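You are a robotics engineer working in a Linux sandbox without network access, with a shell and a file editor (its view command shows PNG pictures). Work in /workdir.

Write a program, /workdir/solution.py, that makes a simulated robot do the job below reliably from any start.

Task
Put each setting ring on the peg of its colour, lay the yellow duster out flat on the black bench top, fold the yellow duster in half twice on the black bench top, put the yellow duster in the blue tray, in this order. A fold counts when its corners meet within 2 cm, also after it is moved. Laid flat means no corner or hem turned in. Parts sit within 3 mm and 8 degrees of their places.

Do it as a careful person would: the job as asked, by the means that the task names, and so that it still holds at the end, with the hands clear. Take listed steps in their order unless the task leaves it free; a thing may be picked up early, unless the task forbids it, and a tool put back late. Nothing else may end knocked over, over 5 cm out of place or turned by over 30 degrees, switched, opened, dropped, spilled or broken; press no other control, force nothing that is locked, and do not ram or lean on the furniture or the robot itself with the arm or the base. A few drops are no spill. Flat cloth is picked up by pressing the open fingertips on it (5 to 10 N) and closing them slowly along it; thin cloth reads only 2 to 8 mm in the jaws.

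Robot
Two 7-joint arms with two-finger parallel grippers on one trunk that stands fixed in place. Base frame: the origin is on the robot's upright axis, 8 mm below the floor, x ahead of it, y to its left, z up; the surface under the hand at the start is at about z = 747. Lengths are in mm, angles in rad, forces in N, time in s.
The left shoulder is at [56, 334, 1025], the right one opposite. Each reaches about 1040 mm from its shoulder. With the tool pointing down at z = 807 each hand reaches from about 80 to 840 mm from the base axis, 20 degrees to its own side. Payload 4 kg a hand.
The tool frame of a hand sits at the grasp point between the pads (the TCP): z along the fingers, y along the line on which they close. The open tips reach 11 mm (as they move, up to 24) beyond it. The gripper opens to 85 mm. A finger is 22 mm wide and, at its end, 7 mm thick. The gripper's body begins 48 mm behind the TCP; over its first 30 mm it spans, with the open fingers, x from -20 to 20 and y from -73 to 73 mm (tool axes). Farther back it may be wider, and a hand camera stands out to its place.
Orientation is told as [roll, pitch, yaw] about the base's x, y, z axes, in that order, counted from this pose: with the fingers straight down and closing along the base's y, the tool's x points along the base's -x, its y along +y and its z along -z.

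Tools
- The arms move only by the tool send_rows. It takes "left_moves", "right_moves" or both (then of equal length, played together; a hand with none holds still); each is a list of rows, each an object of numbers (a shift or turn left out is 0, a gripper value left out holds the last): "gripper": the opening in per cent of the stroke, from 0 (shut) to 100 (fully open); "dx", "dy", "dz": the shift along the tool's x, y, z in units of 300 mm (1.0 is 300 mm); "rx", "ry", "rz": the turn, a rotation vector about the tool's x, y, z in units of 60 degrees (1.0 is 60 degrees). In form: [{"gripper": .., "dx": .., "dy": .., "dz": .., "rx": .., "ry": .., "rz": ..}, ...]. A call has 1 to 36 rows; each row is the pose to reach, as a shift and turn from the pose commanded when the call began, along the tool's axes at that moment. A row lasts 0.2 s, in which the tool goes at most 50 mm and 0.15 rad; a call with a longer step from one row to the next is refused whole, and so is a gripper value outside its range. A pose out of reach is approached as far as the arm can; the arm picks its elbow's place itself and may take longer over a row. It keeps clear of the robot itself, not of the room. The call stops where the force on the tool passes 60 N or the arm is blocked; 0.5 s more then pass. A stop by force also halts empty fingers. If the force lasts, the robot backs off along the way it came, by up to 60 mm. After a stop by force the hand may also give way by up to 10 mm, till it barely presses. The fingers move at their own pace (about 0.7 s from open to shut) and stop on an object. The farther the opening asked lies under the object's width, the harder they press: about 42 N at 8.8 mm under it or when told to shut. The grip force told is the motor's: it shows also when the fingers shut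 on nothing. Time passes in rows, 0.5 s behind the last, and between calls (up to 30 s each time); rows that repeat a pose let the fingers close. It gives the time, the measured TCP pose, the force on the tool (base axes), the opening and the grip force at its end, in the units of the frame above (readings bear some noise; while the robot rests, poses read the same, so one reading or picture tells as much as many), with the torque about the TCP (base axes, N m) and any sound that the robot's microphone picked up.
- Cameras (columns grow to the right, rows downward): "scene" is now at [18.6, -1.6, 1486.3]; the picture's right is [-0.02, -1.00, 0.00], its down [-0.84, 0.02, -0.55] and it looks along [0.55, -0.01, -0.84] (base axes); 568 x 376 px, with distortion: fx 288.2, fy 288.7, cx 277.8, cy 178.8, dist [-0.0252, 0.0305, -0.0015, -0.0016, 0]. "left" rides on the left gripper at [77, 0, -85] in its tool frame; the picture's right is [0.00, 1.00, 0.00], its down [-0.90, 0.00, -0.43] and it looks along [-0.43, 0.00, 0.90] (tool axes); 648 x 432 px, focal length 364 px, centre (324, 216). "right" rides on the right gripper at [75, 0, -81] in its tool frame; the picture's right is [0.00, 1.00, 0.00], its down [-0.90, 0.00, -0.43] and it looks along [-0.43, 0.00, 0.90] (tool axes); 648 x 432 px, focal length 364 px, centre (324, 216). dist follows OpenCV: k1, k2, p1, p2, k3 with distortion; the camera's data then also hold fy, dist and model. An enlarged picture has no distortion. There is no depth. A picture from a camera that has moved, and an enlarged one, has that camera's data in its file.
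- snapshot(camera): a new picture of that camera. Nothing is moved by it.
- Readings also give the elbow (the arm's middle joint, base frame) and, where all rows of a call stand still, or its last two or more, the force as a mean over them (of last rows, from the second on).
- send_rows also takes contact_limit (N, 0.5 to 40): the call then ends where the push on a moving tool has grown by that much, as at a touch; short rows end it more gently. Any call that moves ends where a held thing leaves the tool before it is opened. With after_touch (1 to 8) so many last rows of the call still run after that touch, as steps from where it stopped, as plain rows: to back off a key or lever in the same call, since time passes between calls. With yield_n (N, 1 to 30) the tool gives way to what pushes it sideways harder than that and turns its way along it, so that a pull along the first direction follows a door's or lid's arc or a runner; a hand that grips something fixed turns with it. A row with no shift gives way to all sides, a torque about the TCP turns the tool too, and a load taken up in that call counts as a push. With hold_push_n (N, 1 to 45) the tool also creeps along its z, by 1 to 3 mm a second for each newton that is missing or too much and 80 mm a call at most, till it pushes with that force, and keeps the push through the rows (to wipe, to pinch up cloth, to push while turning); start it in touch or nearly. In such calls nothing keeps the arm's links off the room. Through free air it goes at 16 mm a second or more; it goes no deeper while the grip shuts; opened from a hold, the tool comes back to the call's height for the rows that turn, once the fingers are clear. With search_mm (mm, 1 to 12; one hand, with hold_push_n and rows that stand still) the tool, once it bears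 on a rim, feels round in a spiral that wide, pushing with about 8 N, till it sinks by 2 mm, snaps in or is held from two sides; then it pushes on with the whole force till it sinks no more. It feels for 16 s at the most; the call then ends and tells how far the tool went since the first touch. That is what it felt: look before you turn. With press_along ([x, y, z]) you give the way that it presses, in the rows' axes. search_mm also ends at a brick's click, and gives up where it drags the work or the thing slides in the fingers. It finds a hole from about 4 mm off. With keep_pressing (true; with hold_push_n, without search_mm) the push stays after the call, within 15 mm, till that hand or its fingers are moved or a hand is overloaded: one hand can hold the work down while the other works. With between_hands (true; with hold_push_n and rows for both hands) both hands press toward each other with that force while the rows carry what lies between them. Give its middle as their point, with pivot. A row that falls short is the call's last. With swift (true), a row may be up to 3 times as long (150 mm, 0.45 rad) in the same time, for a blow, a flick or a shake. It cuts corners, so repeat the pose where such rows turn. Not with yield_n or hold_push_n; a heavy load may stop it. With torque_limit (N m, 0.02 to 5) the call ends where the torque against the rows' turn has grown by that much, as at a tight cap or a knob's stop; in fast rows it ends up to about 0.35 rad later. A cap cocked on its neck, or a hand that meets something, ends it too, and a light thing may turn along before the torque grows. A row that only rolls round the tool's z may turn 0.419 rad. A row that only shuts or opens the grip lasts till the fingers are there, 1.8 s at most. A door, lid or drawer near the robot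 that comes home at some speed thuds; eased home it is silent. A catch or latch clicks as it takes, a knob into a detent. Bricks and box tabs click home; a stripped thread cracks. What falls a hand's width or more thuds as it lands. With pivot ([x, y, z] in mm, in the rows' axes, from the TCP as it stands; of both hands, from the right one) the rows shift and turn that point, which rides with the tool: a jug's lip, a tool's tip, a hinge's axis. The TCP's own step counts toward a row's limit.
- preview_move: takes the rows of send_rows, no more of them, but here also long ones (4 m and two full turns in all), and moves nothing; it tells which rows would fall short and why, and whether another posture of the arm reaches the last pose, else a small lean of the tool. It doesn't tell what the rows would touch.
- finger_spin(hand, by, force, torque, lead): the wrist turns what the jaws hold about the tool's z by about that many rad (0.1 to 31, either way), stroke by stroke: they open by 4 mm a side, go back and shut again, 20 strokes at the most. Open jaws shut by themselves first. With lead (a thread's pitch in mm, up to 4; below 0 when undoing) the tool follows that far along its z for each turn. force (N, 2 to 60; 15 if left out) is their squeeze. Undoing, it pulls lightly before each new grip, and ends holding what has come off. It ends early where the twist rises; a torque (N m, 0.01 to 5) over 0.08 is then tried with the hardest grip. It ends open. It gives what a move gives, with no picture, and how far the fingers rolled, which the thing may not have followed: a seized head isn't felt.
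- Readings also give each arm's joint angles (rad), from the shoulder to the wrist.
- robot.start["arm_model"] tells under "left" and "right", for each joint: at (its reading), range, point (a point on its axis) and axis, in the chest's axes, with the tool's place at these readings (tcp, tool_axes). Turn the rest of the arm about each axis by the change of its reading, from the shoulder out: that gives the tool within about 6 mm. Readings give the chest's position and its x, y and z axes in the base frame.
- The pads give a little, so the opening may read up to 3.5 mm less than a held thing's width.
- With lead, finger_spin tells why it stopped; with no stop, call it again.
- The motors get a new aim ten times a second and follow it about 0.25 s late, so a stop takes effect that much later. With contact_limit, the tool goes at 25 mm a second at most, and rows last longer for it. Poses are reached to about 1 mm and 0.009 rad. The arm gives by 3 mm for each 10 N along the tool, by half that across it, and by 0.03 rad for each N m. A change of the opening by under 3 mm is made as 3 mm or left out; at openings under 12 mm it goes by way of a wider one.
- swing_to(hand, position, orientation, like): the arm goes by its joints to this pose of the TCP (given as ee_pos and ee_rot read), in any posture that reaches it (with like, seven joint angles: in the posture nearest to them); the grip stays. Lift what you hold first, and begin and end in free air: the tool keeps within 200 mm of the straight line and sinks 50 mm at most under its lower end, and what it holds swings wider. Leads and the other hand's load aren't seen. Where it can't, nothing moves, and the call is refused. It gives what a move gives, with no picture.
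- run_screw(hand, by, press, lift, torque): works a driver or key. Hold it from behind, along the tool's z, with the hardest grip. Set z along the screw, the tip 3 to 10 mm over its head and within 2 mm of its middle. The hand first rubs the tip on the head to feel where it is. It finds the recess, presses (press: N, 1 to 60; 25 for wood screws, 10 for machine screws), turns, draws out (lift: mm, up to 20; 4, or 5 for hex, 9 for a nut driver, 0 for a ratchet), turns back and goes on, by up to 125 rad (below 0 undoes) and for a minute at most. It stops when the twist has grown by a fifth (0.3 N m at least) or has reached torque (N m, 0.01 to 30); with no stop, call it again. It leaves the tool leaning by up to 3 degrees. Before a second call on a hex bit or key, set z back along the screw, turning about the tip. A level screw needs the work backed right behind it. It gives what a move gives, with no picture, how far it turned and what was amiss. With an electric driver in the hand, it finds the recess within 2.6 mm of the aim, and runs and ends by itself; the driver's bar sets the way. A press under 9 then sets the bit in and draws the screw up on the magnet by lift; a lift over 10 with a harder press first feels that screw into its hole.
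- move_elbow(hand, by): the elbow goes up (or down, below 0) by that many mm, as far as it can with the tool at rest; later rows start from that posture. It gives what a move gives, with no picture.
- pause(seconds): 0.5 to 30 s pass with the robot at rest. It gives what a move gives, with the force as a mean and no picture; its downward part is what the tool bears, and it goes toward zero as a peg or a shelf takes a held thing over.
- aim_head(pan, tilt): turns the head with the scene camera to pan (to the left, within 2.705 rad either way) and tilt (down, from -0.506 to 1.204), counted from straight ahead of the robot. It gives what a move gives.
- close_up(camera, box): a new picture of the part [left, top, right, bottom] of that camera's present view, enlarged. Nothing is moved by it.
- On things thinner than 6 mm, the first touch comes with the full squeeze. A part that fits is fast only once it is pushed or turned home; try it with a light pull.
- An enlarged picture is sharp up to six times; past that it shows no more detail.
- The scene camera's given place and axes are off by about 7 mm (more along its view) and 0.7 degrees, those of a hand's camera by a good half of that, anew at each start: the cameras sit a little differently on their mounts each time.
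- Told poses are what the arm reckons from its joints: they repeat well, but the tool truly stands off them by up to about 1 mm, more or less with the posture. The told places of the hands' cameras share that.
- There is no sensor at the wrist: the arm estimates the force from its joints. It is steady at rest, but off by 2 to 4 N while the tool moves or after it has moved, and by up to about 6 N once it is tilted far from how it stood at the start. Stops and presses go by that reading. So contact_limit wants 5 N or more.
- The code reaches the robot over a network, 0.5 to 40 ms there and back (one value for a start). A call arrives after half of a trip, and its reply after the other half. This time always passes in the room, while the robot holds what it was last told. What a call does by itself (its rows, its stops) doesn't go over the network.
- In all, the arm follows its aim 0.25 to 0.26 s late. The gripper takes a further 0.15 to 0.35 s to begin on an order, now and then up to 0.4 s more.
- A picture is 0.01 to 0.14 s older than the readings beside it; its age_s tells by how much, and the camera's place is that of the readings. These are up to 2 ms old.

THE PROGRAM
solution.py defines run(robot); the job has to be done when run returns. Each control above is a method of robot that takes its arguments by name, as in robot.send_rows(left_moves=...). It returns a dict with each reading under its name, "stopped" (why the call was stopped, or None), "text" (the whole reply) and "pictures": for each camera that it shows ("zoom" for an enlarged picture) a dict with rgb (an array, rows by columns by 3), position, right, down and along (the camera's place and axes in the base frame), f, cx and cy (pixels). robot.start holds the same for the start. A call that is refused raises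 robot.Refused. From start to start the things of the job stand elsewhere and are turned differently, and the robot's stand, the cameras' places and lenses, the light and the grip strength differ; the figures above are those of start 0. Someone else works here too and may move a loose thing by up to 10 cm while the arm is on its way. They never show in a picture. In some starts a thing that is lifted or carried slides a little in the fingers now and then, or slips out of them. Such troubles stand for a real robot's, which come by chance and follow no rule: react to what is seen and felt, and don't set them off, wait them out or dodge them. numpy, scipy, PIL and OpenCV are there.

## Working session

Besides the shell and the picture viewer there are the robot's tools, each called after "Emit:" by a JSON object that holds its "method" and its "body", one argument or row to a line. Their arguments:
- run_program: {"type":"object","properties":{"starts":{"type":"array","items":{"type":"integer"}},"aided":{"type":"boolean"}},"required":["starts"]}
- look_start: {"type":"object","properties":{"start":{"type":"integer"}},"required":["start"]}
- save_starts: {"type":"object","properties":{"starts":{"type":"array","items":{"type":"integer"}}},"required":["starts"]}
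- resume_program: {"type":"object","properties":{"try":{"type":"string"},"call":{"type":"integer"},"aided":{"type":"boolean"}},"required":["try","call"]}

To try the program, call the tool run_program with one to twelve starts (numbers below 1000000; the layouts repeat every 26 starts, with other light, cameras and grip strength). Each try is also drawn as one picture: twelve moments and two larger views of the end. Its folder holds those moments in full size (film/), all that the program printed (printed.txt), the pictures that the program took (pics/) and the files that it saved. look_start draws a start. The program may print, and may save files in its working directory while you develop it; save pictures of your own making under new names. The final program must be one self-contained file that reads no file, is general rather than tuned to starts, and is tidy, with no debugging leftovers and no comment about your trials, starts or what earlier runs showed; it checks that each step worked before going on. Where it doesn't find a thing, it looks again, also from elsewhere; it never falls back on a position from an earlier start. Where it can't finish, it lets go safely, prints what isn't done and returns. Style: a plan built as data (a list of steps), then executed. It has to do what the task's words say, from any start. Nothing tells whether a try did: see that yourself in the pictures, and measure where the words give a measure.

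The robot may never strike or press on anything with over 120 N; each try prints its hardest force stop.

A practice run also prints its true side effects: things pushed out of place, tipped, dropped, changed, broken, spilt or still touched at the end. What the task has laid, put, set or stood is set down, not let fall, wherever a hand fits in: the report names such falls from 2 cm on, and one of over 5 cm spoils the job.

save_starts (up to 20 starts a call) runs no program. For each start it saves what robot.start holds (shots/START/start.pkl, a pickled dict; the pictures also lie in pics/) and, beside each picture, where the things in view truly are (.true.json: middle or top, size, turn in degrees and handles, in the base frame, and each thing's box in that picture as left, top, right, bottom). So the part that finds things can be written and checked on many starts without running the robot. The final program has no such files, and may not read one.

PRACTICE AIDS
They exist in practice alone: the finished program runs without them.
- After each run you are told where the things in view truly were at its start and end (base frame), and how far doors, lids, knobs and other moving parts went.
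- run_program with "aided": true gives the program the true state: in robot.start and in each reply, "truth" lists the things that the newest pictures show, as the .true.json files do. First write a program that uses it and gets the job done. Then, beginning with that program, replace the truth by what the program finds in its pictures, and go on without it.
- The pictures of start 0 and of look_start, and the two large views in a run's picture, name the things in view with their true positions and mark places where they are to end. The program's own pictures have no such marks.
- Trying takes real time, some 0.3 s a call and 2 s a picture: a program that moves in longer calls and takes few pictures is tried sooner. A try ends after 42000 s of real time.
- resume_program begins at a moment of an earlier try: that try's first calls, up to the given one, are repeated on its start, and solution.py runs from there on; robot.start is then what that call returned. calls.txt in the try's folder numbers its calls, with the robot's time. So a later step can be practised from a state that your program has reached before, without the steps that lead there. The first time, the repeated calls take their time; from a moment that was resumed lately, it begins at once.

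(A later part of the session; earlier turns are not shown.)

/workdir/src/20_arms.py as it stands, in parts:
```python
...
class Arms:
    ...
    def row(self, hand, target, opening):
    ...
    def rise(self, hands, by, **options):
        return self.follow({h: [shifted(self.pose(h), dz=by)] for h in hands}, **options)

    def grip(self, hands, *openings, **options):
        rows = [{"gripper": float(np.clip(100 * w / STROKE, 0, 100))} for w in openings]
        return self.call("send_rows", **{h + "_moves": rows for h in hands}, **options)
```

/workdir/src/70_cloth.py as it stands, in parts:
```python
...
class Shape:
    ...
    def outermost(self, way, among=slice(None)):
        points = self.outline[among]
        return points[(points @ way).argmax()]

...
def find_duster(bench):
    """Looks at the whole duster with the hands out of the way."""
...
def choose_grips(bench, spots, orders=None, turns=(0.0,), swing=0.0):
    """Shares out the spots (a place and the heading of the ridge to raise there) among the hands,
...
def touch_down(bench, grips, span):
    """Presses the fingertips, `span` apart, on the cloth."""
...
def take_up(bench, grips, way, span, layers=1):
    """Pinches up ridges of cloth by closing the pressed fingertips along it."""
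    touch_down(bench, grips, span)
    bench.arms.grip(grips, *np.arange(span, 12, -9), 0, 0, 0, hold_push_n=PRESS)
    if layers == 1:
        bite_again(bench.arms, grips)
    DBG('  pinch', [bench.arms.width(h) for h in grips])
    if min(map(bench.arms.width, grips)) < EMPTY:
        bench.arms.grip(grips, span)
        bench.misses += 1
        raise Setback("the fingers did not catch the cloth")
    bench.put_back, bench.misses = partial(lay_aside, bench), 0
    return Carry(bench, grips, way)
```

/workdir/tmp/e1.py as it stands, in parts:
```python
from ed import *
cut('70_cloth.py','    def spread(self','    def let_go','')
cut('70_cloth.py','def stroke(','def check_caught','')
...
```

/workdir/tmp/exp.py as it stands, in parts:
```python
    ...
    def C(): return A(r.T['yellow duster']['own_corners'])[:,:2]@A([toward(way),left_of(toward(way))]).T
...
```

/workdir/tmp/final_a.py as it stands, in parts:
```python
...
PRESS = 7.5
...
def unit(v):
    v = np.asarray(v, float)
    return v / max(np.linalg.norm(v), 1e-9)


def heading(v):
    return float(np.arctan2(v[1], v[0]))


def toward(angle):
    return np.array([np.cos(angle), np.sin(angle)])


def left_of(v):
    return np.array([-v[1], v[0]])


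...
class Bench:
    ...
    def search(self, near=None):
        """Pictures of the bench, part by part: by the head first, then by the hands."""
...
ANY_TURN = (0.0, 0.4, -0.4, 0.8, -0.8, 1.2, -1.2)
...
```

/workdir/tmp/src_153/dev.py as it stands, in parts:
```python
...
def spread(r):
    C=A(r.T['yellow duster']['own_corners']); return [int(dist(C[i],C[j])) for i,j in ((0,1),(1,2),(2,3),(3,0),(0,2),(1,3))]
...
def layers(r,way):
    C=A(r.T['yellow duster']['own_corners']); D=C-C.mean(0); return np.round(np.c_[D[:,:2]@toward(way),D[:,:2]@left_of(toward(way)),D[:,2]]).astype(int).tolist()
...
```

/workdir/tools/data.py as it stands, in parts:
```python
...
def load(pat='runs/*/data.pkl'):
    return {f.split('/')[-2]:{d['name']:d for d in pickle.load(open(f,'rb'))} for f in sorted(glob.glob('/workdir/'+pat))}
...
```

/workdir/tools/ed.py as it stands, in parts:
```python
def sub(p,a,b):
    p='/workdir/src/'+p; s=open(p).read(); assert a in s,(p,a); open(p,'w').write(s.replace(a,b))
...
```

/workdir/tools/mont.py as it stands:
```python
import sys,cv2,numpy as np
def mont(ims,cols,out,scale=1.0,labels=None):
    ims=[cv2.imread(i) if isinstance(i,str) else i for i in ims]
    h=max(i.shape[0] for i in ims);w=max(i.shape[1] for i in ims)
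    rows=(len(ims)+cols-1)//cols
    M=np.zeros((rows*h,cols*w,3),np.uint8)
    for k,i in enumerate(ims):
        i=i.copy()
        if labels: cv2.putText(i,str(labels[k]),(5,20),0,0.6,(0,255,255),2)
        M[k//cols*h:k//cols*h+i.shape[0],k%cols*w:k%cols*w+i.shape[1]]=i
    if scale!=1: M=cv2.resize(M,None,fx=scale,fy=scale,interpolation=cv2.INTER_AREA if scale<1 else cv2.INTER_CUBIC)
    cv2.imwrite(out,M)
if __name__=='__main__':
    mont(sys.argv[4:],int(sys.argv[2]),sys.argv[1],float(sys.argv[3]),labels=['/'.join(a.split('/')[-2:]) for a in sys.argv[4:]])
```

```bash
cd /workdir && cat src/75_flat.py; grep -l "def pat" -r tmp runs/*/solution.py 2>/dev/null | head; grep -l "STEP pat" runs/*/log.txt | cut -c6-8 | uniq | tr '\n' ' '
```

```text
# ---------------------------------------------------------------------------------------------
# Laying the duster flat
# ---------------------------------------------------------------------------------------------

HANGING = Station(np.array([520.0, 0.0]), LARGEST_SIDE + 20, 0.0, 0.0)
ANY_TURN = (0.0, 0.4, -0.4, 0.8, -0.8, 1.2, -1.2)
FAR_PATS = 0.0, [(54, 14), (40, 36), (40, 14), (26, 14), (11, 12)]
NEAR_PATS = np.pi, [(40, 14), (26, 36), (26, 14), (11, 58), (11, 36), (11, 12)]
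SKIM = (0, 2), (0, 2), (42, 2), (42, -2), (42, -2), (42, 20)
EAR = 24.0


def is_flat(bench, shape, slack):
    things = bench.others("duster")
    clear = min(gap([shape.hull], np.vstack(things)), gap(things, shape.hull)) > -6
    return clear and shape.side > 0.945 * LARGEST_SIDE and shape.is_rectangle(shape.side, shape.side, slack)


def is_heap(shape):
    return shape.side < 0.7 * LARGEST_SIDE


def front_of_heap(shape):
    """The left and right ends of the pleated edge that a heap turns to the robot."""
    grid, right = shape.plan.grid, shape.outermost(unit([-1, -0.6]))
    spacing = np.linalg.norm(shape.outline - right, axis=1)
    left = shape.outermost(unit([-1, 0.25]), (spacing > min(80, 0.8 * spacing.max())) & (spacing < 180))
    out, across = left_of(unit(left - right)), unit(left - right)
    whole = shape.plan.shaped(shape.mask, cv2.MORPH_CLOSE, 10)
    parts = shape.plan.patches(whole & ((grid - right) @ out > -40), 0)
    edge = grid[np.any([part for part in parts if ((grid[part] - left) @ across).min() < 5], axis=0)]
    return edge[(edge @ (out + across)).argmax()], right


def spots_behind(shape, first, second, back, inset):
    """Where a line that runs `back` mm behind two points of the outline enters and leaves the
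    cloth, each moved in by `inset`."""
    along = unit(second - first)
    reach = np.arange(-12, dist(first, second) + 12)
    inward = unit(shape.plan.grid[shape.mask].mean(axis=0) - (first + second) / 2)
    line = first + back * inward + reach[:, None] * along
    on_cloth = line[shape.plan.sample(np.float32(shape.mask), line[None])[0] > 0.5]
    return [(on_cloth[0] + inset * along, heading(along)), (on_cloth[-1] - inset * along, heading(along))]


def hem_merit(shape, facing):
    """How much the side that faces that way looks like a hem between two free corners: its
    length, less something for blunt ends."""
    a, b = shape.facing(facing)[:2]
    DBG('  hem', np.degrees(facing), dist(a, b), shape.bluntness(a), shape.bluntness(b), shape.waviness(a, b))
    return dist(a, b) - sum(6 * max(shape.bluntness(end) - 14, 0) for end in (a, b))


def fetch(bench, shape):
    """Drags the duster with one hand to where there is room for both."""
    middle, plan = free_middle(bench), shape.plan
    inner = plan.grid[::8, ::8][plan.shaped(shape.mask, cv2.MORPH_ERODE, 50)[::8, ::8]]
    xy = max(inner, key=lambda xy: 10 * min(finger_room(bench, xy), 45) - dist(xy, middle))
    way = heading(middle - shape.middle)
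    carry = take_up(bench, choose_grips(bench, [(xy, way + np.pi / 2)], turns=ANY_TURN), way, 44)
    goal = Station(carry.start + middle - shape.middle, 20, way, 0)
    carry.through(Station(carry.start, 90, way, 0), goal._replace(height=90), goal)
    carry.let_go(goal)


def hang_up(bench, grips):
    """Lifts the duster in front of the robot, with the cloth between the hands drawn out."""
    way = heading(left_of(tip_of(grips["right"]) - tip_of(grips["left"])))
    carry = take_up(bench, grips, way, 38)
    carry.splay = 0.7
    carry.through(Station(carry.start, 70, way, 0), step=20)
    carry.through(Station((carry.start + HANGING.xy) / 2, 280, way / 2, 0), HANGING)
    carry.stretch(HANGING, LARGEST_SIDE - 40)
    SHOW(bench.eyes.close("scene", HANGING.xy, bench.z + 280, 250))
    return carry


def open_out(bench, carry):
    """Draws the hanging duster onto the bench over its front edge, till the two corners that come
    last lie free."""
    stations_for = partial(runway, bench, LARGEST_SIDE, LARGEST_SIDE / 2 - 50, 0)
    stations = choose_runway(carry, LARGEST_SIDE - 40, LARGEST_SIDE - 30, stations_for,
                             heading(bench.front[1]), 0.3)
    trailing = stations[-1].way + np.pi
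    for carry.toe, enough in ((0.0, 280), (-0.5, 240), (-0.2, 0)):
        carry.through(HANGING, *stations)
        if hem_merit(look_at_duster(bench, stations[-1].xy + 130 * toward(trailing), 250), trailing) > enough:
            break
    carry.let_go(stations[-1])


def lay_out(bench):
    """Lays the duster, which hangs by one hem, down toward the robot."""
    outward = heading(-bench.front[1])
    carry = Carry(bench, HANDS, outward)
    stations_for = partial(runway, bench, LARGEST_SIDE - 24, LARGEST_SIDE / 2 - 34, -0.3)
    stations = choose_runway(carry, LARGEST_SIDE - 8, LARGEST_SIDE - 8, stations_for, outward, 0.3)
    down = stations[-1]._replace(height=4, lean=0)
    carry.through(*stations, down)
    carry.let_go(down, 44)


def pat_hem(bench, shape, facing, places):
    """Pats out the kinks that pinches have left near the two corners of a side. The places are
    given by how far they lie behind that side and in from its ends."""
    arms, ends = bench.arms, shape.facing(facing)[:2]
    inward = left_of(unit(ends[1] - ends[0]))
    grips = choose_grips(bench, spots_behind(shape, *ends, *places[0]), turns=(0.0, 0.4, -0.4))
    if not grips:
        return
    touch_down(bench, grips, 0)
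    down = {hand: arms.pose(hand) for hand in HANDS}
    arms.rise(HANDS, 18)
    for back, inset in np.diff(places, axis=0):
        for hand, p in down.items():
            to_middle = left_of(inward) * np.sign((ends.mean(axis=0) - p[:2]) @ left_of(inward))
            down[hand] = shifted(p, back * inward + inset * to_middle)
            arms.raise_elbow(hand)
        arms.follow({h: [shifted(p, dz=up) for up in (18, 8, 0, 0, 16, 18)] for h, p in down.items()})


def open_ears(bench, shape, corners):
    """Skims outward over those of the corners whose tip is bent in. Returns the outline afterwards."""
    arms, skimmed = bench.arms, False
    for xy in corners:
        out = unit(xy - shape.middle)
        rim = shape.outline[(shape.outline - shape.outermost(out)) @ out > -7].mean(axis=0)
        grips = shape.bluntness(xy) > EAR and choose_grips(bench, [(rim - 32 * out, heading(left_of(out)))])
        if grips:
            DBG('  ear', xy, shape.bluntness(xy))
            touch_down(bench, grips, 0)
            down, skimmed = {hand: arms.pose(hand) for hand in grips}, True
            arms.rise(grips, 8)
            arms.follow({h: [shifted(p, reach * out, up) for reach, up in SKIM]
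                         for h, p in down.items()}, step=6)
            bench.rest()
    return find_duster(bench) if skimmed else shape


def pat_corners(bench, shape):
    """Pats all four corners flat, a second time if need be, and returns the outline afterwards."""
    shape = open_ears(bench, shape, shape.corners)
    for _ in range(2):
        for facing, places in (FAR_PATS, NEAR_PATS):
            with contextlib.suppress(Setback):
                pat_hem(bench, shape, facing, places)
            shape = find_duster(bench)
        shape = open_ears(bench, shape, shape.corners)
        if is_flat(bench, shape, 9):
            break
    return shape


def sides_to_take(shape, opened):
    """The pairs of points by which the duster might be lifted, the most promising first. After an
    opening that is the side that came last."""
    if opened:
        return [shape.facing(np.pi)[:2]]
    if is_heap(shape):
        return [front_of_heap(shape)]
    facings = {np.pi: 25, np.pi / 2: 0, -np.pi / 2: 0}
    best_first = sorted(facings, key=lambda way: -hem_merit(shape, way) - facings[way])
    return [shape.facing(way)[:2] for way in best_first]


def lay_flat(bench):
    """Opens the duster out till two opposite hems have shown their whole length, and then lays
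    it out. If they stay equally short, a third hem is turned in; the duster is then laid out as
    it is and taken from the side."""
    openings, span = 0, 0.0
    for attempt in range(12):
        shape = find_duster(bench)
        if not openings and is_flat(bench, shape, 23):
            shape = pat_corners(bench, shape)
            if is_flat(bench, shape, max(10.5, 7 + attempt)):
                bench.duster_side = max(shape.frame(0)[2:])
                return
        if openings and dist(*shape.facing(np.pi)[:2]) > LARGEST_SIDE - 35:
            shape = open_ears(bench, shape, shape.facing(np.pi)[:2])
        hem = hem_merit(shape, np.pi)
        whole = openings and min(span + 20, hem) > LARGEST_SIDE - 20 - 15 * min(openings, 6)
        ready = whole or (openings > 1 and hem > 230 and abs(span + 26 - hem) < 15)
        back, inset = (14 if ready else 40 if openings else 33), 11 + 12 * bench.misses
        choices = (choose_grips(bench, spots_behind(shape, *ends, back, inset), turns=ANY_TURN)
                   for ends in sides_to_take(shape, openings))
        grips = next(filter(None, choices), None)
        if not grips:
            fetch(bench, shape)
            continue
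        carry = hang_up(bench, grips)
        if ready:
            lay_out(bench)
        else:
            open_out(bench, carry)
        openings, span = 0 if ready else openings + 1, carry.span
    raise Setback("the duster does not lie flat yet")
tmp/src_074/30_views.py
tmp/src_074/base0.py
tmp/src_153/30_views.py
tmp/src_153/75_flat.py
tmp/src_153/base0.py
tmp/src_123/30_views.py
tmp/src_123/75_flat.py
tmp/src_123/base0.py
tmp/ear_exp.py
tmp/src_073/30_views.py
078 
```

```bash
cd /workdir && grep TRUE runs/153_start157/log.txt | tail -9 | cut -c1-140; echo; grep TRUE runs/149_start142/log.txt | tail -9 | cut -c1-140;  echo; grep TRUE runs/153_start167/log.txt | tail -8 | cut -c1-140; python3 tools/mont.py tmp/a.png 4 0.6 $(ls runs/153_start157/v*.png | tail -6 | sed -n '1p;2p;4p;6p') $(ls runs/149_start142/v*.png | tail -6| sed -n '1p;2p;4p;6p')
```

```text
#610 TRUE 0.99 [346, 349, 351, 354, 498, 492] [[218, 132, 750], [242, 478, 742], [591, 463, 742], [572, 112, 742]]
#622 TRUE 0.99 [346, 349, 351, 354, 498, 492] [[218, 132, 750], [242, 478, 742], [591, 463, 742], [572, 112, 742]]
#633 TRUE 0.99 [348, 350, 351, 354, 498, 494] [[218, 132, 750], [241, 480, 742], [591, 463, 742], [572, 112, 742]]
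#635 TRUE 0.99 [348, 350, 351, 354, 498, 494] [[218, 132, 750], [241, 480, 742], [591, 463, 742], [572, 112, 742]]
#646 TRUE 0.51 [352, 3, 354, 4, 354, 351] [[254, 175, 752], [563, 344, 745], [566, 344, 745], [256, 173, 749]]
#648 TRUE 0.51 [352, 3, 354, 4, 354, 351] [[254, 175, 752], [563, 344, 745], [566, 344, 745], [256, 173, 749]]
#659 TRUE 0.25 [20, 4, 13, 6, 16, 16] [[334, 139, 761], [340, 142, 742], [337, 141, 745], [338, 136, 757]]
#666 TRUE 0.25 [20, 4, 13, 6, 16, 16] [[334, 139, 761], [340, 142, 742], [337, 141, 745], [338, 136, 757]]
#692 TRUE 0.26 [21, 4, 12, 5, 16, 16] [[565, -371, 766], [571, -366, 746], [569, -367, 750], [567, -372, 761]]

#149 TRUE 0.98 [351, 349, 349, 350, 492, 498] [[601, 254, 754], [617, -97, 739], [268, -108, 739], [251, 241, 739]]
#161 TRUE 0.98 [353, 349, 349, 351, 494, 498] [[602, 256, 749], [617, -97, 739], [268, -108, 739], [251, 241, 739]]
#176 TRUE 0.98 [353, 351, 348, 351, 495, 497] [[602, 256, 749], [617, -97, 739], [266, -108, 739], [251, 240, 739]]
#178 TRUE 0.98 [353, 351, 348, 351, 495, 497] [[602, 256, 749], [617, -97, 739], [266, -108, 739], [251, 240, 739]]
#190 TRUE 0.5 [11, 353, 4, 353, 352, 354] [[634, 135, 750], [636, 129, 741], [284, 92, 742], [283, 92, 746]]
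#192 TRUE 0.5 [11, 353, 4, 353, 352, 354] [[634, 135, 750], [636, 129, 741], [284, 92, 742], [283, 92, 746]]
#203 TRUE 0.26 [8, 9, 8, 15, 8, 13] [[313, 113, 739], [311, 105, 741], [309, 113, 746], [311, 110, 754]]
#210 TRUE 0.26 [8, 9, 8, 15, 8, 13] [[313, 113, 739], [311, 105, 741], [309, 113, 746], [311, 110, 754]]
#233 TRUE 0.25 [8, 9, 10, 16, 8, 14] [[631, -274, 743], [631, -282, 744], [628, -276, 751], [635, -280, 758]]

#715 TRUE 0.43 [260, 36, 250, 11, 253, 258] [[324, 85, 753], [571, 2, 751], [573, 37, 762], [330, 95, 751]]
#718 TRUE 0.43 [265, 32, 252, 11, 255, 264] [[331, 90, 754], [580, -2, 752], [579, 30, 758], [336, 99, 749]]
#721 TRUE 0.42 [263, 36, 253, 12, 259, 259] [[326, 92, 753], [573, 0, 753], [579, 35, 759], [334, 101, 749]]
#726 TRUE 0.44 [262, 30, 247, 12, 252, 258] [[326, 92, 753], [572, 1, 756], [570, 29, 769], [334, 101, 749]]
#737 TRUE 0.48 [258, 146, 197, 152, 337, 174] [[577, 43, 751], [319, 53, 750], [263, -82, 754], [458, -52, 754]]
#740 TRUE 0.55 [249, 253, 194, 176, 370, 180] [[580, 28, 758], [337, 84, 753], [259, -157, 749], [432, -69, 757]]
#743 TRUE 0.53 [259, 201, 169, 202, 357, 192] [[582, 34, 754], [327, 80, 753], [253, -107, 754], [421, -88, 751]]
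#748 TRUE 0.55 [267, 201, 169, 213, 369, 191] [[592, 41, 758], [327, 80, 753], [253, -107, 754], [421, -87, 751]]
```

View /workdir/tmp/a.png

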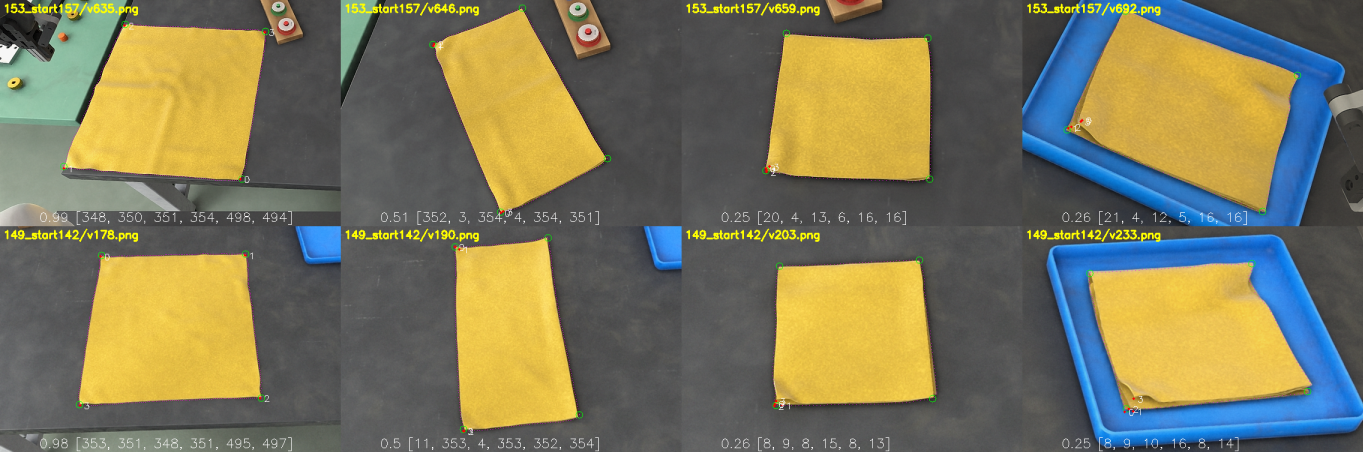

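```bash
cd /workdir && export PYTHONPATH=$PYTHONPATH:tools && cat tools/trc.py | head -30; python3 tools/trc.py 2>&1 | tail -32 | cut -c1-200
```

```text
# last tray pictures:  RUN:call ...
import sys,cv2,numpy as np,re
ims=[]
for run in sys.argv[1:]:
    for part in open(f'/workdir/runs/{run}/log.txt').read().split(' STEP '):
        T=re.findall(r'#(\d+) TRUE \S+ (\[.*?\])',part)
        if part.startswith('put the duster') and len(T)>1 and (max(eval(T[-1][1]))>17 or 'SETBACK' in part):
            im=cv2.imread(f'/workdir/runs/{run}/v{int(T[-1][0]):03d}.png')[20:-10,90:-90].copy()
            cv2.putText(im,f"{run} {T[-1][0]} ={max(eval(T[-1][1]))}",(5,18),0,0.6,(255,255,255),2); ims.append(im)
while len(ims)%4: ims.append(ims[0]*0)
cv2.imwrite('/workdir/tmp/a.png',np.vstack([np.hstack(ims[i:i+4]) for i in range(0,len(ims),4)]))
Traceback (most recent call last):
  File "/workdir/tools/trc.py", line 11, in <module>
    cv2.imwrite('/workdir/tmp/a.png',np.vstack([np.hstack(ims[i:i+4]) for i in range(0,len(ims),4)]))
                                     ~~~~~~~~~^^^^^^^^^^^^^^^^^^^^^^^^^^^^^^^^^^^^^^^^^^^^^^^^^^^^^^
ValueError: need at least one array to concatenate
```

```bash
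cd /workdir && cat > tools/shift.py <<'E'
# per-layer shift of the corner stack in the tray move, in the duster's frame (d: to closed corner, l: left of it)
import re,glob,sys,pickle,numpy as np,cv2
for f in sorted(glob.glob('runs/[12][0-9][0-9]_*/log.txt')):
    if int(f[5:8])<int(sys.argv[1]): continue
    parts=[p for p in open(f).read().split(' STEP ') if p.startswith('put the duster')]
    if not parts: continue
    S={s['n']:s for s in pickle.load(open(f[:-7]+'shapes.pkl','rb'))}
    for part in parts:
        T=re.findall(r'#(\d+) TRUE',part)
        if len(T)<2: continue
        out=[];order=None
        for n in (T[0],T[-1]):
            s=S[int(n)]; C=np.array(s['truth']['own_corners']); m=np.array(s['truth']['centre'][:2]); d=m-C.mean(0)[:2]; d/=np.linalg.norm(d)
            if order is None: order=np.argsort(C[:,2])
            D=(C-C[order[0]])[order][1:,:2]; out.append((np.c_[D@d,D@[-d[1],d[0]]],np.degrees(np.arctan2(d[1],d[0])),m))
        sl=out[1][2]-out[0][2]
        print(f[5:-8],'turn %4.0f slide %3.0f@%4.0f'%(out[1][1]-out[0][1],np.linalg.norm(sl),np.degrees(np.arctan2(sl[1],sl[0]))-out[0][1]),re.search(r'pinch (\S+)',part)[1],*np.round(out[0][0]).astype(int).tolist(),'|',*np.round(out[1][0]-out[0][0]).astype(int).tolist())
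E
python3 tools/shift.py 149 | sed 's/, /,/g'
```

```text
149_start131 turn  -24 slide 568@ -25 [8.5] [3,-6] [1,-16] [1,-12] | [1,1] [8,-2] [14,-4]
149_start132 turn   -1 slide 394@ -24 [4.0] [1,-7] [-1,-9] [-6,-7] | [0,1] [0,0] [5,0]
149_start133 turn    2 slide 345@ -11 [4.4] [2,-2] [0,-6] [2,-3] | [1,1] [1,0] [9,8]
149_start134 turn   -7 slide 403@ -25 [3.6] [-3,-10] [1,-12] [-6,-10] | [0,0] [1,-1] [7,-2]
149_start140 turn   -2 slide 501@ -13 [4.5] [3,-5] [-2,-7] [2,-4] | [-1,1] [0,-1] [3,2]
149_start141 turn   -4 slide 471@ -20 [4.1] [3,-4] [0,-10] [5,-2] | [0,2] [5,2] [12,6]
149_start142 turn    3 slide 502@  -7 [4.4] [4,-7] [-3,-3] [1,-4] | [1,1] [2,-1] [6,1]
149_start144 turn    5 slide 584@  -9 [3.7] [-7,-3] [-3,-6] [-8,-2] | [4,-1] [4,-3] [10,-3]
149_start145 turn   12 slide 546@ -13 [6.4] [-1,-7] [1,-10] [-6,-7] | [1,1] [2,3] [9,5]
149_start161 turn  -41 slide 542@ -14 [3.1] [2,14] [2,16] [-6,21] | [1,-1] [6,0] [9,-4]
149_start162 turn    1 slide 447@ -15 [2.7] [-4,-9] [0,-8] [-3,-2] | [-1,-1] [1,-2] [3,-6]
153_start156 turn  -21 slide 299@ -18 [3.5] [4,13] [5,-4] [-1,6] | [-1,-2] [1,0] [6,-3]
153_start156 turn  -56 slide  37@-115 [4.0] [4,12] [4,2] [6,-4] | [6,-2] [-11,53] [-1,10]
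153_start157 turn  -28 slide 560@ -21 [6.0] [3,-5] [0,-6] [1,2] | [1,1] [0,0] [10,3]
153_start157 turn  -27 slide 565@ -24 [2.9] [-1,-3] [3,-6] [-2,-6] | [2,1] [2,0] [5,-1]
153_start158 turn   -3 slide 409@ -16 [4.0] [5,-7] [2,-9] [3,-5] | [-1,3] [-1,0] [2,0]
153_start159 turn   -6 slide 357@ -21 [4.0] [-3,-9] [1,0] [-4,9] | [0,-1] [1,-2] [5,-6]
153_start159 turn   -1 slide 333@ -11 [3.1] [-5,-1] [-2,-4] [-4,1] | [2,-1] [2,-1] [6,-1]
153_start160 turn    5 slide 377@ -12 [3.2] [-3,-4] [-1,-5] [-6,3] | [0,1] [1,0] [6,-1]
153_start160 turn   -5 slide 410@ -25 [4.1] [-2,10] [-4,0] [-5,3] | [-2,-4] [1,0] [8,2]
153_start163 turn  -17 slide 615@ -16 [4.4] [0,-18] [-7,-3] [-3,0] | [1,4] [3,3] [11,10]
153_start163 turn  -15 slide 623@ -21 [3.3] [7,-7] [-6,0] [-1,6] | [1,0] [5,-1] [8,6]
153_start165 turn  -53 slide 434@ -35 [3.1] [-2,-2] [0,-8] [-2,1] | [0,0] [1,-1] [3,-3]
153_start166 turn   -4 slide 541@ -15 [3.2] [-2,-1] [-1,-4] [-4,5] | [0,-2] [1,-1] [4,-3]
153_start166 turn   -6 slide 543@ -15 [2.8] [0,0] [23,-7] [-1,0] | [1,-2] [4,2] [5,-4]
153_start167 turn   -4 slide 460@ -20 [3.2] [3,-6] [1,-11] [3,-6] | [1,2] [1,1] [6,3]
153_start167 turn  -15 slide 454@ -22 [3.6] [-1,-9] [0,-13] [-3,-5] | [1,0] [4,-1] [7,-4]
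153_start169 turn   -3 slide 425@ -11 [4.5] [5,-6] [0,-11] [3,-5] | [0,0] [5,-7] [12,-1]
153_start169 turn   -4 slide 409@ -12 [3.6] [5,13] [4,-2] [3,9] | [-10,-8] [-3,-1] [-10,-8]
153_start171 turn    2 slide 513@  -8 [2.8] [-1,8] [3,-7] [-7,3] | [1,-1] [3,1] [3,0]
```

```bash
cd /workdir && cat > tools/bias.py <<'E'
# best offsets: a = top two layers longer (F2), b = inner two layers wider (F1)
import re,glob,sys,pickle,numpy as np
R=[]
for f in sorted(glob.glob('runs/[12][0-9][0-9]_*/log.txt')):
    if not int(sys.argv[1])<=int(f[5:8])<=int(sys.argv[2]): continue
    parts=open(f).read().split(' STEP '); S=None
    for p1,p2,p3 in zip(parts,parts[1:],parts[2:]):
        if not(p3.startswith('put the duster') and p2.startswith('fold the duster in half again') and p1.startswith('fold the duster in half\n')): continue
        S=S or {s['n']:s for s in pickle.load(open(f[:-7]+'shapes.pkl','rb'))}
        T=[[S[int(n)]['truth'] for n in re.findall(r'#(\d+) TRUE',p)] for p in (p1,p2,p3)]
        if len(T[2])<2: continue
        C=np.array(T[1][0]['own_corners']); m=np.array(T[1][0]['centre'])[:2]; op=C.mean(0)[:2]-m; op/=np.linalg.norm(op); far=np.array([op[1],-op[0]])
        lay=[(0,3),(1,2)] if np.linalg.norm(C[0]-C[1])<100 else [(0,1),(3,2)]
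        lay=[sorted(l,key=lambda i:-C[i,:2]@far) for l in lay]; Z=np.array(T[2][0]['own_corners'])[:,2]+np.array(T[2][-1]['own_corners'])[:,2]
        lo,up=sorted(lay,key=lambda l:np.clip(C[l,2]-C[:,2].min(),0,3).sum()+np.sign(Z[l[1]]-Z[[a[1] for a in lay]].mean())-np.sign(Z[l[0]]-Z[[a[0] for a in lay]].mean()))
        order=[up[0],lo[0],lo[1],up[1]]; row=[]
        for t in (T[2][0],T[2][-1]):
            c=np.array(t['own_corners'])[order]; d=np.array(t['centre'])[:2]-c.mean(0)[:2]; h=np.arctan2(d[1],d[0])+np.pi/4
            D=c-c[0]; row.append(np.c_[D[:,:2]@[np.cos(h),np.sin(h)],D[:,:2]@[-np.sin(h),np.cos(h)],D[:,2]])
        R.append(row+[np.array([[*((C[l]-C[u])[:2]@np.array([far,op]).T),0] for l,u in zip(lo,up)]*2)])
R=np.array(R); np.set_printoptions(precision=1,suppress=True,linewidth=160)
print(len(R),'F1 lower-upper far,near',np.median(R[:,2,:2,:2],0).round(1).tolist())
for k in (0,1): print('median',np.median(R[:,k,1:],0).round(1).tolist(),'sd',R[:,k,1:].std(0).round(1).tolist())
for a in (-2,0,2,4,6):
    out=[]
    for b in (-2,0,2,4,6):
        X=R[:,:2].copy(); X[:,:,2:,0]-=a; X[:,:,1:3,1]+=b
        g=np.linalg.norm(X[:,:,:,None]-X[:,:,None],axis=-1).max((2,3)); out.append('%4.1f/%4.1f %2d'%(*g.mean(0),(g.max(1)>18).sum()))
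    print(a,*out,sep=' | ')
E
python3 tools/bias.py 149 149;python3 tools/bias.py 153 153; grep -h "_FOLD = " tmp/src_153/78_fold.py
```

```text
11 F1 lower-upper far,near [[0.5, -3.7], [0.8, -5.0]]
median [[-2.4, -5.0, 1.0], [-6.2, -5.4, 5.0], [-4.0, -2.7, 6.0]] sd [[5.4, 4.5, 1.1], [5.2, 7.6, 1.9], [6.3, 4.8, 3.1]]
median [[-1.5, -4.2, 2.0], [-5.2, -6.6, 5.0], [0.6, -4.9, 6.0]] sd [[5.4, 3.7, 1.1], [6.0, 6.4, 2.9], [7.8, 6.1, 3.3]]
-2 | 12.7/14.7  3 | 11.9/14.1  3 | 11.6/14.1  3 | 11.7/14.4  3 | 12.0/15.0  3
0 | 13.4/14.9  3 | 12.7/14.2  3 | 12.4/13.8  3 | 12.4/14.1  3 | 12.6/14.6  3
2 | 14.3/15.3  2 | 13.8/14.6  2 | 13.5/14.2  2 | 13.4/14.0  2 | 13.6/14.5  2
4 | 15.5/15.9  3 | 15.1/15.3  3 | 14.9/15.0  3 | 14.8/14.9  3 | 14.9/15.0  3
6 | 16.8/16.8  3 | 16.5/16.1  3 | 16.3/15.9  3 | 16.3/15.8  3 | 16.4/15.9  3
18 F1 lower-upper far,near [[1.1, -3.1], [-0.2, -4.5]]
median [[-2.6, -2.7, 2.0], [-4.0, -5.0, 5.0], [-1.8, 1.0, 7.0]] sd [[5.2, 5.5, 1.5], [5.0, 6.7, 3.4], [3.9, 4.8, 4.4]]
median [[-2.0, -3.6, 2.5], [-3.2, -5.7, 6.5], [1.0, -2.9, 6.5]] sd [[4.4, 4.8, 2.0], [5.5, 6.2, 3.1], [5.3, 5.0, 4.2]]
-2 | 15.3/16.2  7 | 14.2/15.5  7 | 13.5/15.1  8 | 13.3/15.2  8 | 13.5/15.6  6
0 | 15.5/16.1  7 | 14.4/15.1  8 | 13.6/14.6  8 | 13.4/14.5  6 | 13.5/14.9  6
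2 | 15.9/16.3  9 | 14.9/15.4  8 | 14.2/14.7  6 | 14.0/14.5  6 | 14.0/14.8  6
4 | 16.7/16.8 10 | 15.8/16.0  7 | 15.2/15.3  6 | 15.0/15.0  6 | 15.0/15.1  7
6 | 17.6/17.5 10 | 16.9/16.7  8 | 16.4/16.1  8 | 16.2/15.8  8 | 16.2/15.8  8
FIRST_FOLD = Pinch(inset=10, span=38, behind=2.0, layers=1)
SECOND_FOLD = Pinch(inset=31, span=68, behind=-1.0, layers=2)
```

```bash
cd /workdir && export PYTHONPATH=$PYTHONPATH:tools && python3 - <<'E'
from ed import *
sub('78_fold.py','span=38, behind=2.0','span=38, behind=3.5')
sub('70_cloth.py','''    bench.arms.grip(grips, *np.arange(span, 12, -9), 0, 0, 0, hold_push_n=PRESS)
''','''    for openings in (np.arange(span, 12, -9), (0, 0, 0)):
        bench.arms.grip(grips, *openings, hold_push_n=PRESS)
''')
E
grep -n "behind=" src/78_fold.py; grep -E '^(>> |#)(19[2-9]|20[0-9]|21[0-3]) ' runs/149_start142/log.txt | cut -c1-110; python3 tools/mres.py 149_start142:203 <<'E'
b.crease=heading(b.front[1]); shape=find_duster(b); print(layers(r,0))
for back in (13,22,32):
    corner = shape.outermost(toward(bench.crease + 0.75 * np.pi)); out = unit(corner - shape.middle)
    grips = choose_grips(bench, [(corner - back * out, heading(left_of(out)))], turns=ANY_TURN)
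    touch_down(bench, grips, 0); arms.rise(grips, 18)
    shape=find_duster(b); print(back,layers(r,0),spread(r))
E
```

```text
9:FIRST_FOLD = Pinch(inset=10, span=38, behind=3.5, layers=1)
10:SECOND_FOLD = Pinch(inset=31, span=68, behind=-1.0, layers=2)
>> 192 close_up {'camera': 'scene', 'box': [170, 151, 363, 278]}
#192 TRUE 0.5 [11, 353, 4, 353, 352, 354] [[634, 135, 750], [636, 129, 741], [284, 92, 742], [283, 92, 746]]
#192   rect [178.2 362.4 180.7 358.7] misfit 2.49 blunt 8.61 wavy 5.47 area 1.02
#192   frame [472.7  29. ] [992.9 119.3] 360.49 182.49 359.95
#192   grips ('left', [464. ,  88.9], [276.8,   0. ,  -0. ]) ('right', [478.3, -30.7], [96.8, -0. ,  0. ]) 12.
>> 193 send_ 16 3s t342.1 | l [465.2, 88.7, 811.4] y-83 F[0.0, -0.2, 1.3] w68.3 e166 j-2.0 | r [476.8, -30.4, 
>> 194 send_ 10 3s t344.6 | l [463.8, 89.0, 764.5] y-83 F[0.3, -0.6, 1.0] w68.3 e154 j-2.0 | r [478.7, -30.9, 
>> 195 close_up {'camera': 'scene', 'box': [134, 136, 395, 308]}
#195   strayed 0.0
>> 196 send_ 3 4s t345.8 | l [463.9, 88.6, 758.0] y-83 F[0.01, -0.59, 1.28] w68.3 e152 j-2.0 | r [478.6, -31.0
>> 197 send_ 10 58s t354.5 | l [465.5, 87.9, 764.9] y-83 F[-1.11, -0.94, 8.0] w6.0 e153 j-2.0 | r [479.1, -29.
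#197   pinch [6.0, 5.6]
#197   runway [460.   31.9] 1.6 -10.25
>> 198 send_ 33 49s t362.4 | l [468.6, 92.3, 768.8] y-89 F[-1.7, -2.0, 2.0] w6.0 e160 j-1.8 | r [473.3, -27.9,
>> 199 send_ 1 7s t363.7 | l [468.5, 92.4, 769.0] y-89 F[-1.88, -1.56, 2.62] w33.7 e161 j-1.8 | r [472.1, -28.
>> 200 send_ 4 3s t365.0 | l [494.8, 90.8, 874.2] y-88 F[-1.3, -1.7, -0.1] w34.0 e176 j-1.8 | r [498.7, -26.0,
>> 201 send_ 15 2s t368.6 | l [330.3, 401.1, 1029.7] y180 F[-0.1, -0.6, -0.2] w34.0 e334 j0.3 | r [329.9, -400
>> 202 snapshot {'camera': 'scene'}
>> 203 close_up {'camera': 'scene', 'box': [195, 185, 334, 276]}
#203 TRUE 0.26 [8, 9, 8, 15, 8, 13] [[313, 113, 739], [311, 105, 741], [309, 113, 746], [311, 110, 754]]
#203   meet 7.64 1.63
#203   rect [183.3 178.3 181.4 176.2] misfit 3.79 blunt 7.72 wavy 5.58 area 1.06
#203 STEP put the duster in the tray
>> 204 close_up {'camera': 'scene', 'box': [295, 99, 447, 200]}
>> 205 send_ 1 1s t370.1 | r [330.1, -400.3, 1029.4] y180 F[0.95, 2.19, -1.07] w0.0 e-331 j0.3
>> 206 send_ 12 2s t373.2 | r [699.2, -355.0, 1107.5] y178 F[0.1, 0.6, -0.8] w0.0 e-347 j0.0
>> 207 snapshot {'camera': 'right'}
>> 208 send_ 12 2s t376.2 | r [329.7, -399.3, 1029.8] y180 F[1.5, 1.3, -0.5] w0.0 e-331 j0.2
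>> 209 snapshot {'camera': 'scene'}
>> 210 close_up {'camera': 'scene', 'box': [195, 185, 334, 276]}
#210 TRUE 0.26 [8, 9, 8, 15, 8, 13] [[313, 113, 739], [311, 105, 741], [309, 113, 746], [311, 110, 754]]
#210   meet 1.29
#210   rect [180.3 181.5 178.4 179.4] misfit 1.57 blunt 7.75 wavy 5.37 area 1.06
#210   in tray 442.68
#210   grips ('right', [487. , -38.4], [140.3,  -0. ,   0. ]) inf
>> 211 send_ 14 3s t380.5 | r [487.1, -36.9, 811.7] y140 F[0.0, 1.6, -0.6] w56.4 e-190 j-1.4
>> 212 send_ 10 3s t383.0 | r [486.3, -39.8, 763.5] y140 F[-0.1, 1.6, -0.4] w56.4 e-177 j-1.4
>> 213 close_up {'camera': 'scene', 'box': [169, 172, 359, 298]}
#213   strayed 0.0
{'149_start142:203': 368.6}
```

Emit:
{"method": "resume_program", "body": {
  "try": "149_start142",
  "call": 203,
  "aided": true
}}

```text
start 142: the program ran to its end; ended at 407 s after 29 calls; force stops 0; side effects: none; picture: runs/169_start142/film.png
truly, at the start (base frame, mm): wooden peg stand middle [757.0, 388.0, 757.0], turned -76.0 degrees; white-banded setting ring middle [715.0, 201.0, 745.0], turned -180.0 degrees; blue-banded setting ring middle [571.0, 363.0, 745.0], turned -45.0 degrees; green-banded setting ring middle [647.0, 349.0, 745.0], turned 65.0 degrees; red-banded setting ring middle [567.0, 270.0, 745.0], turned 100.0 degrees; yellow duster middle [695.0, -7.0, 754.0], its own corners [[616.0, 29.0, 745.0], [589.0, -94.0, 739.0], [783.0, -16.0, 739.0], [684.0, 111.0, 748.0]], 31% lying open; black bench top top [639.0, 17.0, 738.0], turned -88.0 degrees; tray top [721.0, -356.0, 742.0], turned -85.0 degrees
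truly, at the end (base frame, mm): wooden peg stand middle [756.0, 388.0, 757.0], turned -76.0 degrees; white-banded setting ring middle [735.0, 471.0, 763.0], turned 151.0 degrees; blue-banded setting ring middle [747.0, 423.0, 763.0], turned -86.0 degrees; green-banded setting ring middle [761.0, 369.0, 763.0], turned 27.0 degrees; red-banded setting ring middle [776.0, 311.0, 763.0], turned 77.0 degrees; yellow duster middle [397.0, 34.0, 742.0], its own corners [[316.0, 121.0, 739.0], [314.0, 116.0, 740.0], [311.0, 116.0, 745.0], [310.0, 114.0, 750.0]], 26% lying open; black bench top top [639.0, 17.0, 738.0], turned -88.0 degrees; tray top [721.0, -356.0, 742.0], turned -85.0 degrees
149_start142:203 0
[[2, 4, -4], [0, -2, -3], [-2, 0, 3], [-2, -2, 5]]
13 [[3, 4, -4], [1, -2, -4], [-2, 0, 2], [-2, -2, 6]] [6, 5, 5, 13, 9, 10]
22 [[3, 4, -4], [1, -2, -4], [-2, 0, 2], [-3, -2, 6]] [6, 5, 5, 14, 9, 10]
32 [[3, 4, -4], [1, -1, -4], [-2, -1, 2], [-3, -3, 6]] [5, 5, 5, 14, 9, 10]
```

```bash
cd /workdir && cat > tools/tips.py <<'E'
import re,glob,sys,pickle,numpy as np
R=[]
for f in sorted(glob.glob('runs/[12][0-9][0-9]_*/log.txt')):
    if int(f[5:8])<int(sys.argv[1]): continue
    txt=open(f).read()
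    try: S=pickle.load(open(f[:-7]+'shapes.pkl','rb'))
    except Exception: continue
    last=None
    for s in S:
        t=s['truth']
        if not t or t['lies_open']>0.3: continue
        C=np.array(t['own_corners']); g=np.linalg.norm(C[:,None,:2]-C[:,:2],axis=2).max()
        m=re.search(rf"#{s['n']}   meet (.*)",txt)
        if g>40 or not m or (last is not None and np.abs(C-last).max()<2): continue
        last=C; M=[float(x) for x in m[1].split()]
        d=C.mean(0)[:2]-t['centre'][:2]; h=np.arctan2(d[1],d[0]); O=s['outline']; out=[]
        for a in (0.35,0.45,0.55):
            P=[O[(O@[np.cos(h+e),np.sin(h+e)]).argmax()] for e in (a,-a)]; out.append(round(np.linalg.norm(P[0]-P[1])))
        R.append((round(g),f[5:8]+':'+f[14:17],s['n'],'B' if len(M)>1 else 'T',[round(x) for x in M],out))
for r in sorted(R):
    if r[0]>=13 or max(r[5])>11: print(*r)
print(len(R))
E
python3 tools/tips.py 149
```

```text
8 153:157 336 B [7, 8] [10, 10, 13]
9 153:160 223 B [8, 2] [12, 12, 12]
9 153:166 216 B [7, 5] [12, 14, 14]
10 153:160 450 B [13, 2] [5, 7, 12]
10 153:167 216 T [11] [0, 0, 13]
11 151:135 16 B [7, 2] [2, 16, 16]
13 149:134 294 T [11] [13, 13, 16]
13 153:167 650 B [7, 6] [13, 13, 13]
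14 153:157 366 T [16] [3, 3, 3]
14 153:159 534 T [12] [9, 11, 11]
14 153:167 680 T [12] [6, 13, 13]
14 153:171 288 T [4] [6, 9, 9]
15 149:133 235 T [15] [0, 2, 2]
15 150:135 16 B [9, 8] [6, 17, 17]
15 153:167 701 T [13] [8, 8, 11]
15 153:169 409 B [10, 1] [12, 12, 12]
15 153:171 258 B [10, 2] [1, 1, 1]
16 149:131 312 B [7, 7] [16, 16, 16]
16 153:156 551 T [11] [3, 14, 16]
16 153:163 404 B [10, 8] [1, 1, 10]
17 149:141 222 T [20] [0, 0, 0]
17 149:161 378 T [17] [16, 16, 30]
17 153:156 521 B [8, 5] [9, 9, 9]
18 153:159 504 B [13, 9] [23, 23, 23]
19 153:163 259 B [11, 8] [2, 19, 19]
19 153:163 434 T [15] [0, 0, 2]
19 153:169 296 T [22] [0, 0, 0]
21 149:131 345 T [20] [4, 4, 13]
21 149:161 348 B [15, 16] [28, 28, 28]
24 149:143 452 B [19, 18] [30, 30, 30]
25 153:163 289 T [24] [15, 15, 19]
25 153:166 496 B [7, 2] [3, 7, 7]
27 153:166 526 T [7] [0, 0, 2]
27 153:167 425 B [21, 17] [26, 29, 29]
29 149:143 251 B [21, 17] [31, 31, 34]
31 153:164 726 B [20, 16] [33, 33, 33]
34 153:158 285 B [19, 17] [35, 35, 35]
35 153:164 435 B [19, 16] [21, 22, 22]
67
```

```bash
cd /workdir && cat > tmp/t.py <<'E'
import re,glob,sys,pickle,numpy as np
R=[]
for f in sorted(glob.glob('runs/[12][0-9][0-9]_*/log.txt')):
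    if int(f[5:8])<143: continue
    txt=open(f).read()
    try: S={s['n']:s for s in pickle.load(open(f[:-7]+'shapes.pkl','rb'))}
    except Exception: continue
    for p in txt.split(' STEP '):
        m=re.search(r"#(\d+)   meet (.*)",p)
        if not p.startswith('fold the duster in half\n') or not m: continue
        s=S[int(m[1])]; t=s['truth']; C=np.array(t['own_corners'])[:,:2]; g=sorted(np.linalg.norm(C-np.roll(C,1,0),axis=1))[1]
        d=C.mean(0)-t['centre'][:2]; h=np.arctan2(d[1],d[0]); O=s['outline']; out=[]
        for k in (-1,1):
            P=[O[(O@[np.cos(h+e+k*np.pi/4),np.sin(h+e+k*np.pi/4)]).argmax()] for e in (.45,-.45)]; out.append(round(np.linalg.norm(P[0]-P[1])))
        M=[round(float(x)) for x in m[2].split()]
        R.append((round(g),M[0],max(M[1:]),max(out)))
print(*sorted(R))
E
python3 tmp/t.py | sed 's/, /,/g'
```

```text
(3,6,2,5) (3,6,3,9) (4,5,2,9) (4,5,3,9) (4,8,2,7) (4,8,2,10) (5,5,2,7) (5,6,3,7) (5,9,3,11) (5,13,2,3) (6,5,2,4) (6,6,3,4) (6,6,7,8) (6,7,3,4) (6,7,3,4) (6,9,2,8) (6,10,2,4) (6,10,3,4) (6,13,6,9) (6,14,7,9) (7,6,3,5) (7,6,3,11) (7,7,3,12) (7,8,2,4) (7,8,2,9) (7,9,2,3) (7,9,3,9) (7,11,2,11) (7,12,2,3) (8,6,3,11) (8,8,3,10) (8,8,3,10) (8,8,7,14) (8,8,8,4) (8,9,2,6) (8,9,3,14) (9,8,3,8) (9,9,3,17) (9,10,7,13) (9,10,7,15) (10,10,3,9) (15,11,3,9) (18,12,2,26) (23,10,2,6) (24,7,3,7) (25,8,5,9) (26,10,3,5) (26,12,5,9) (31,19,2,12) (64,8,2,2)
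```

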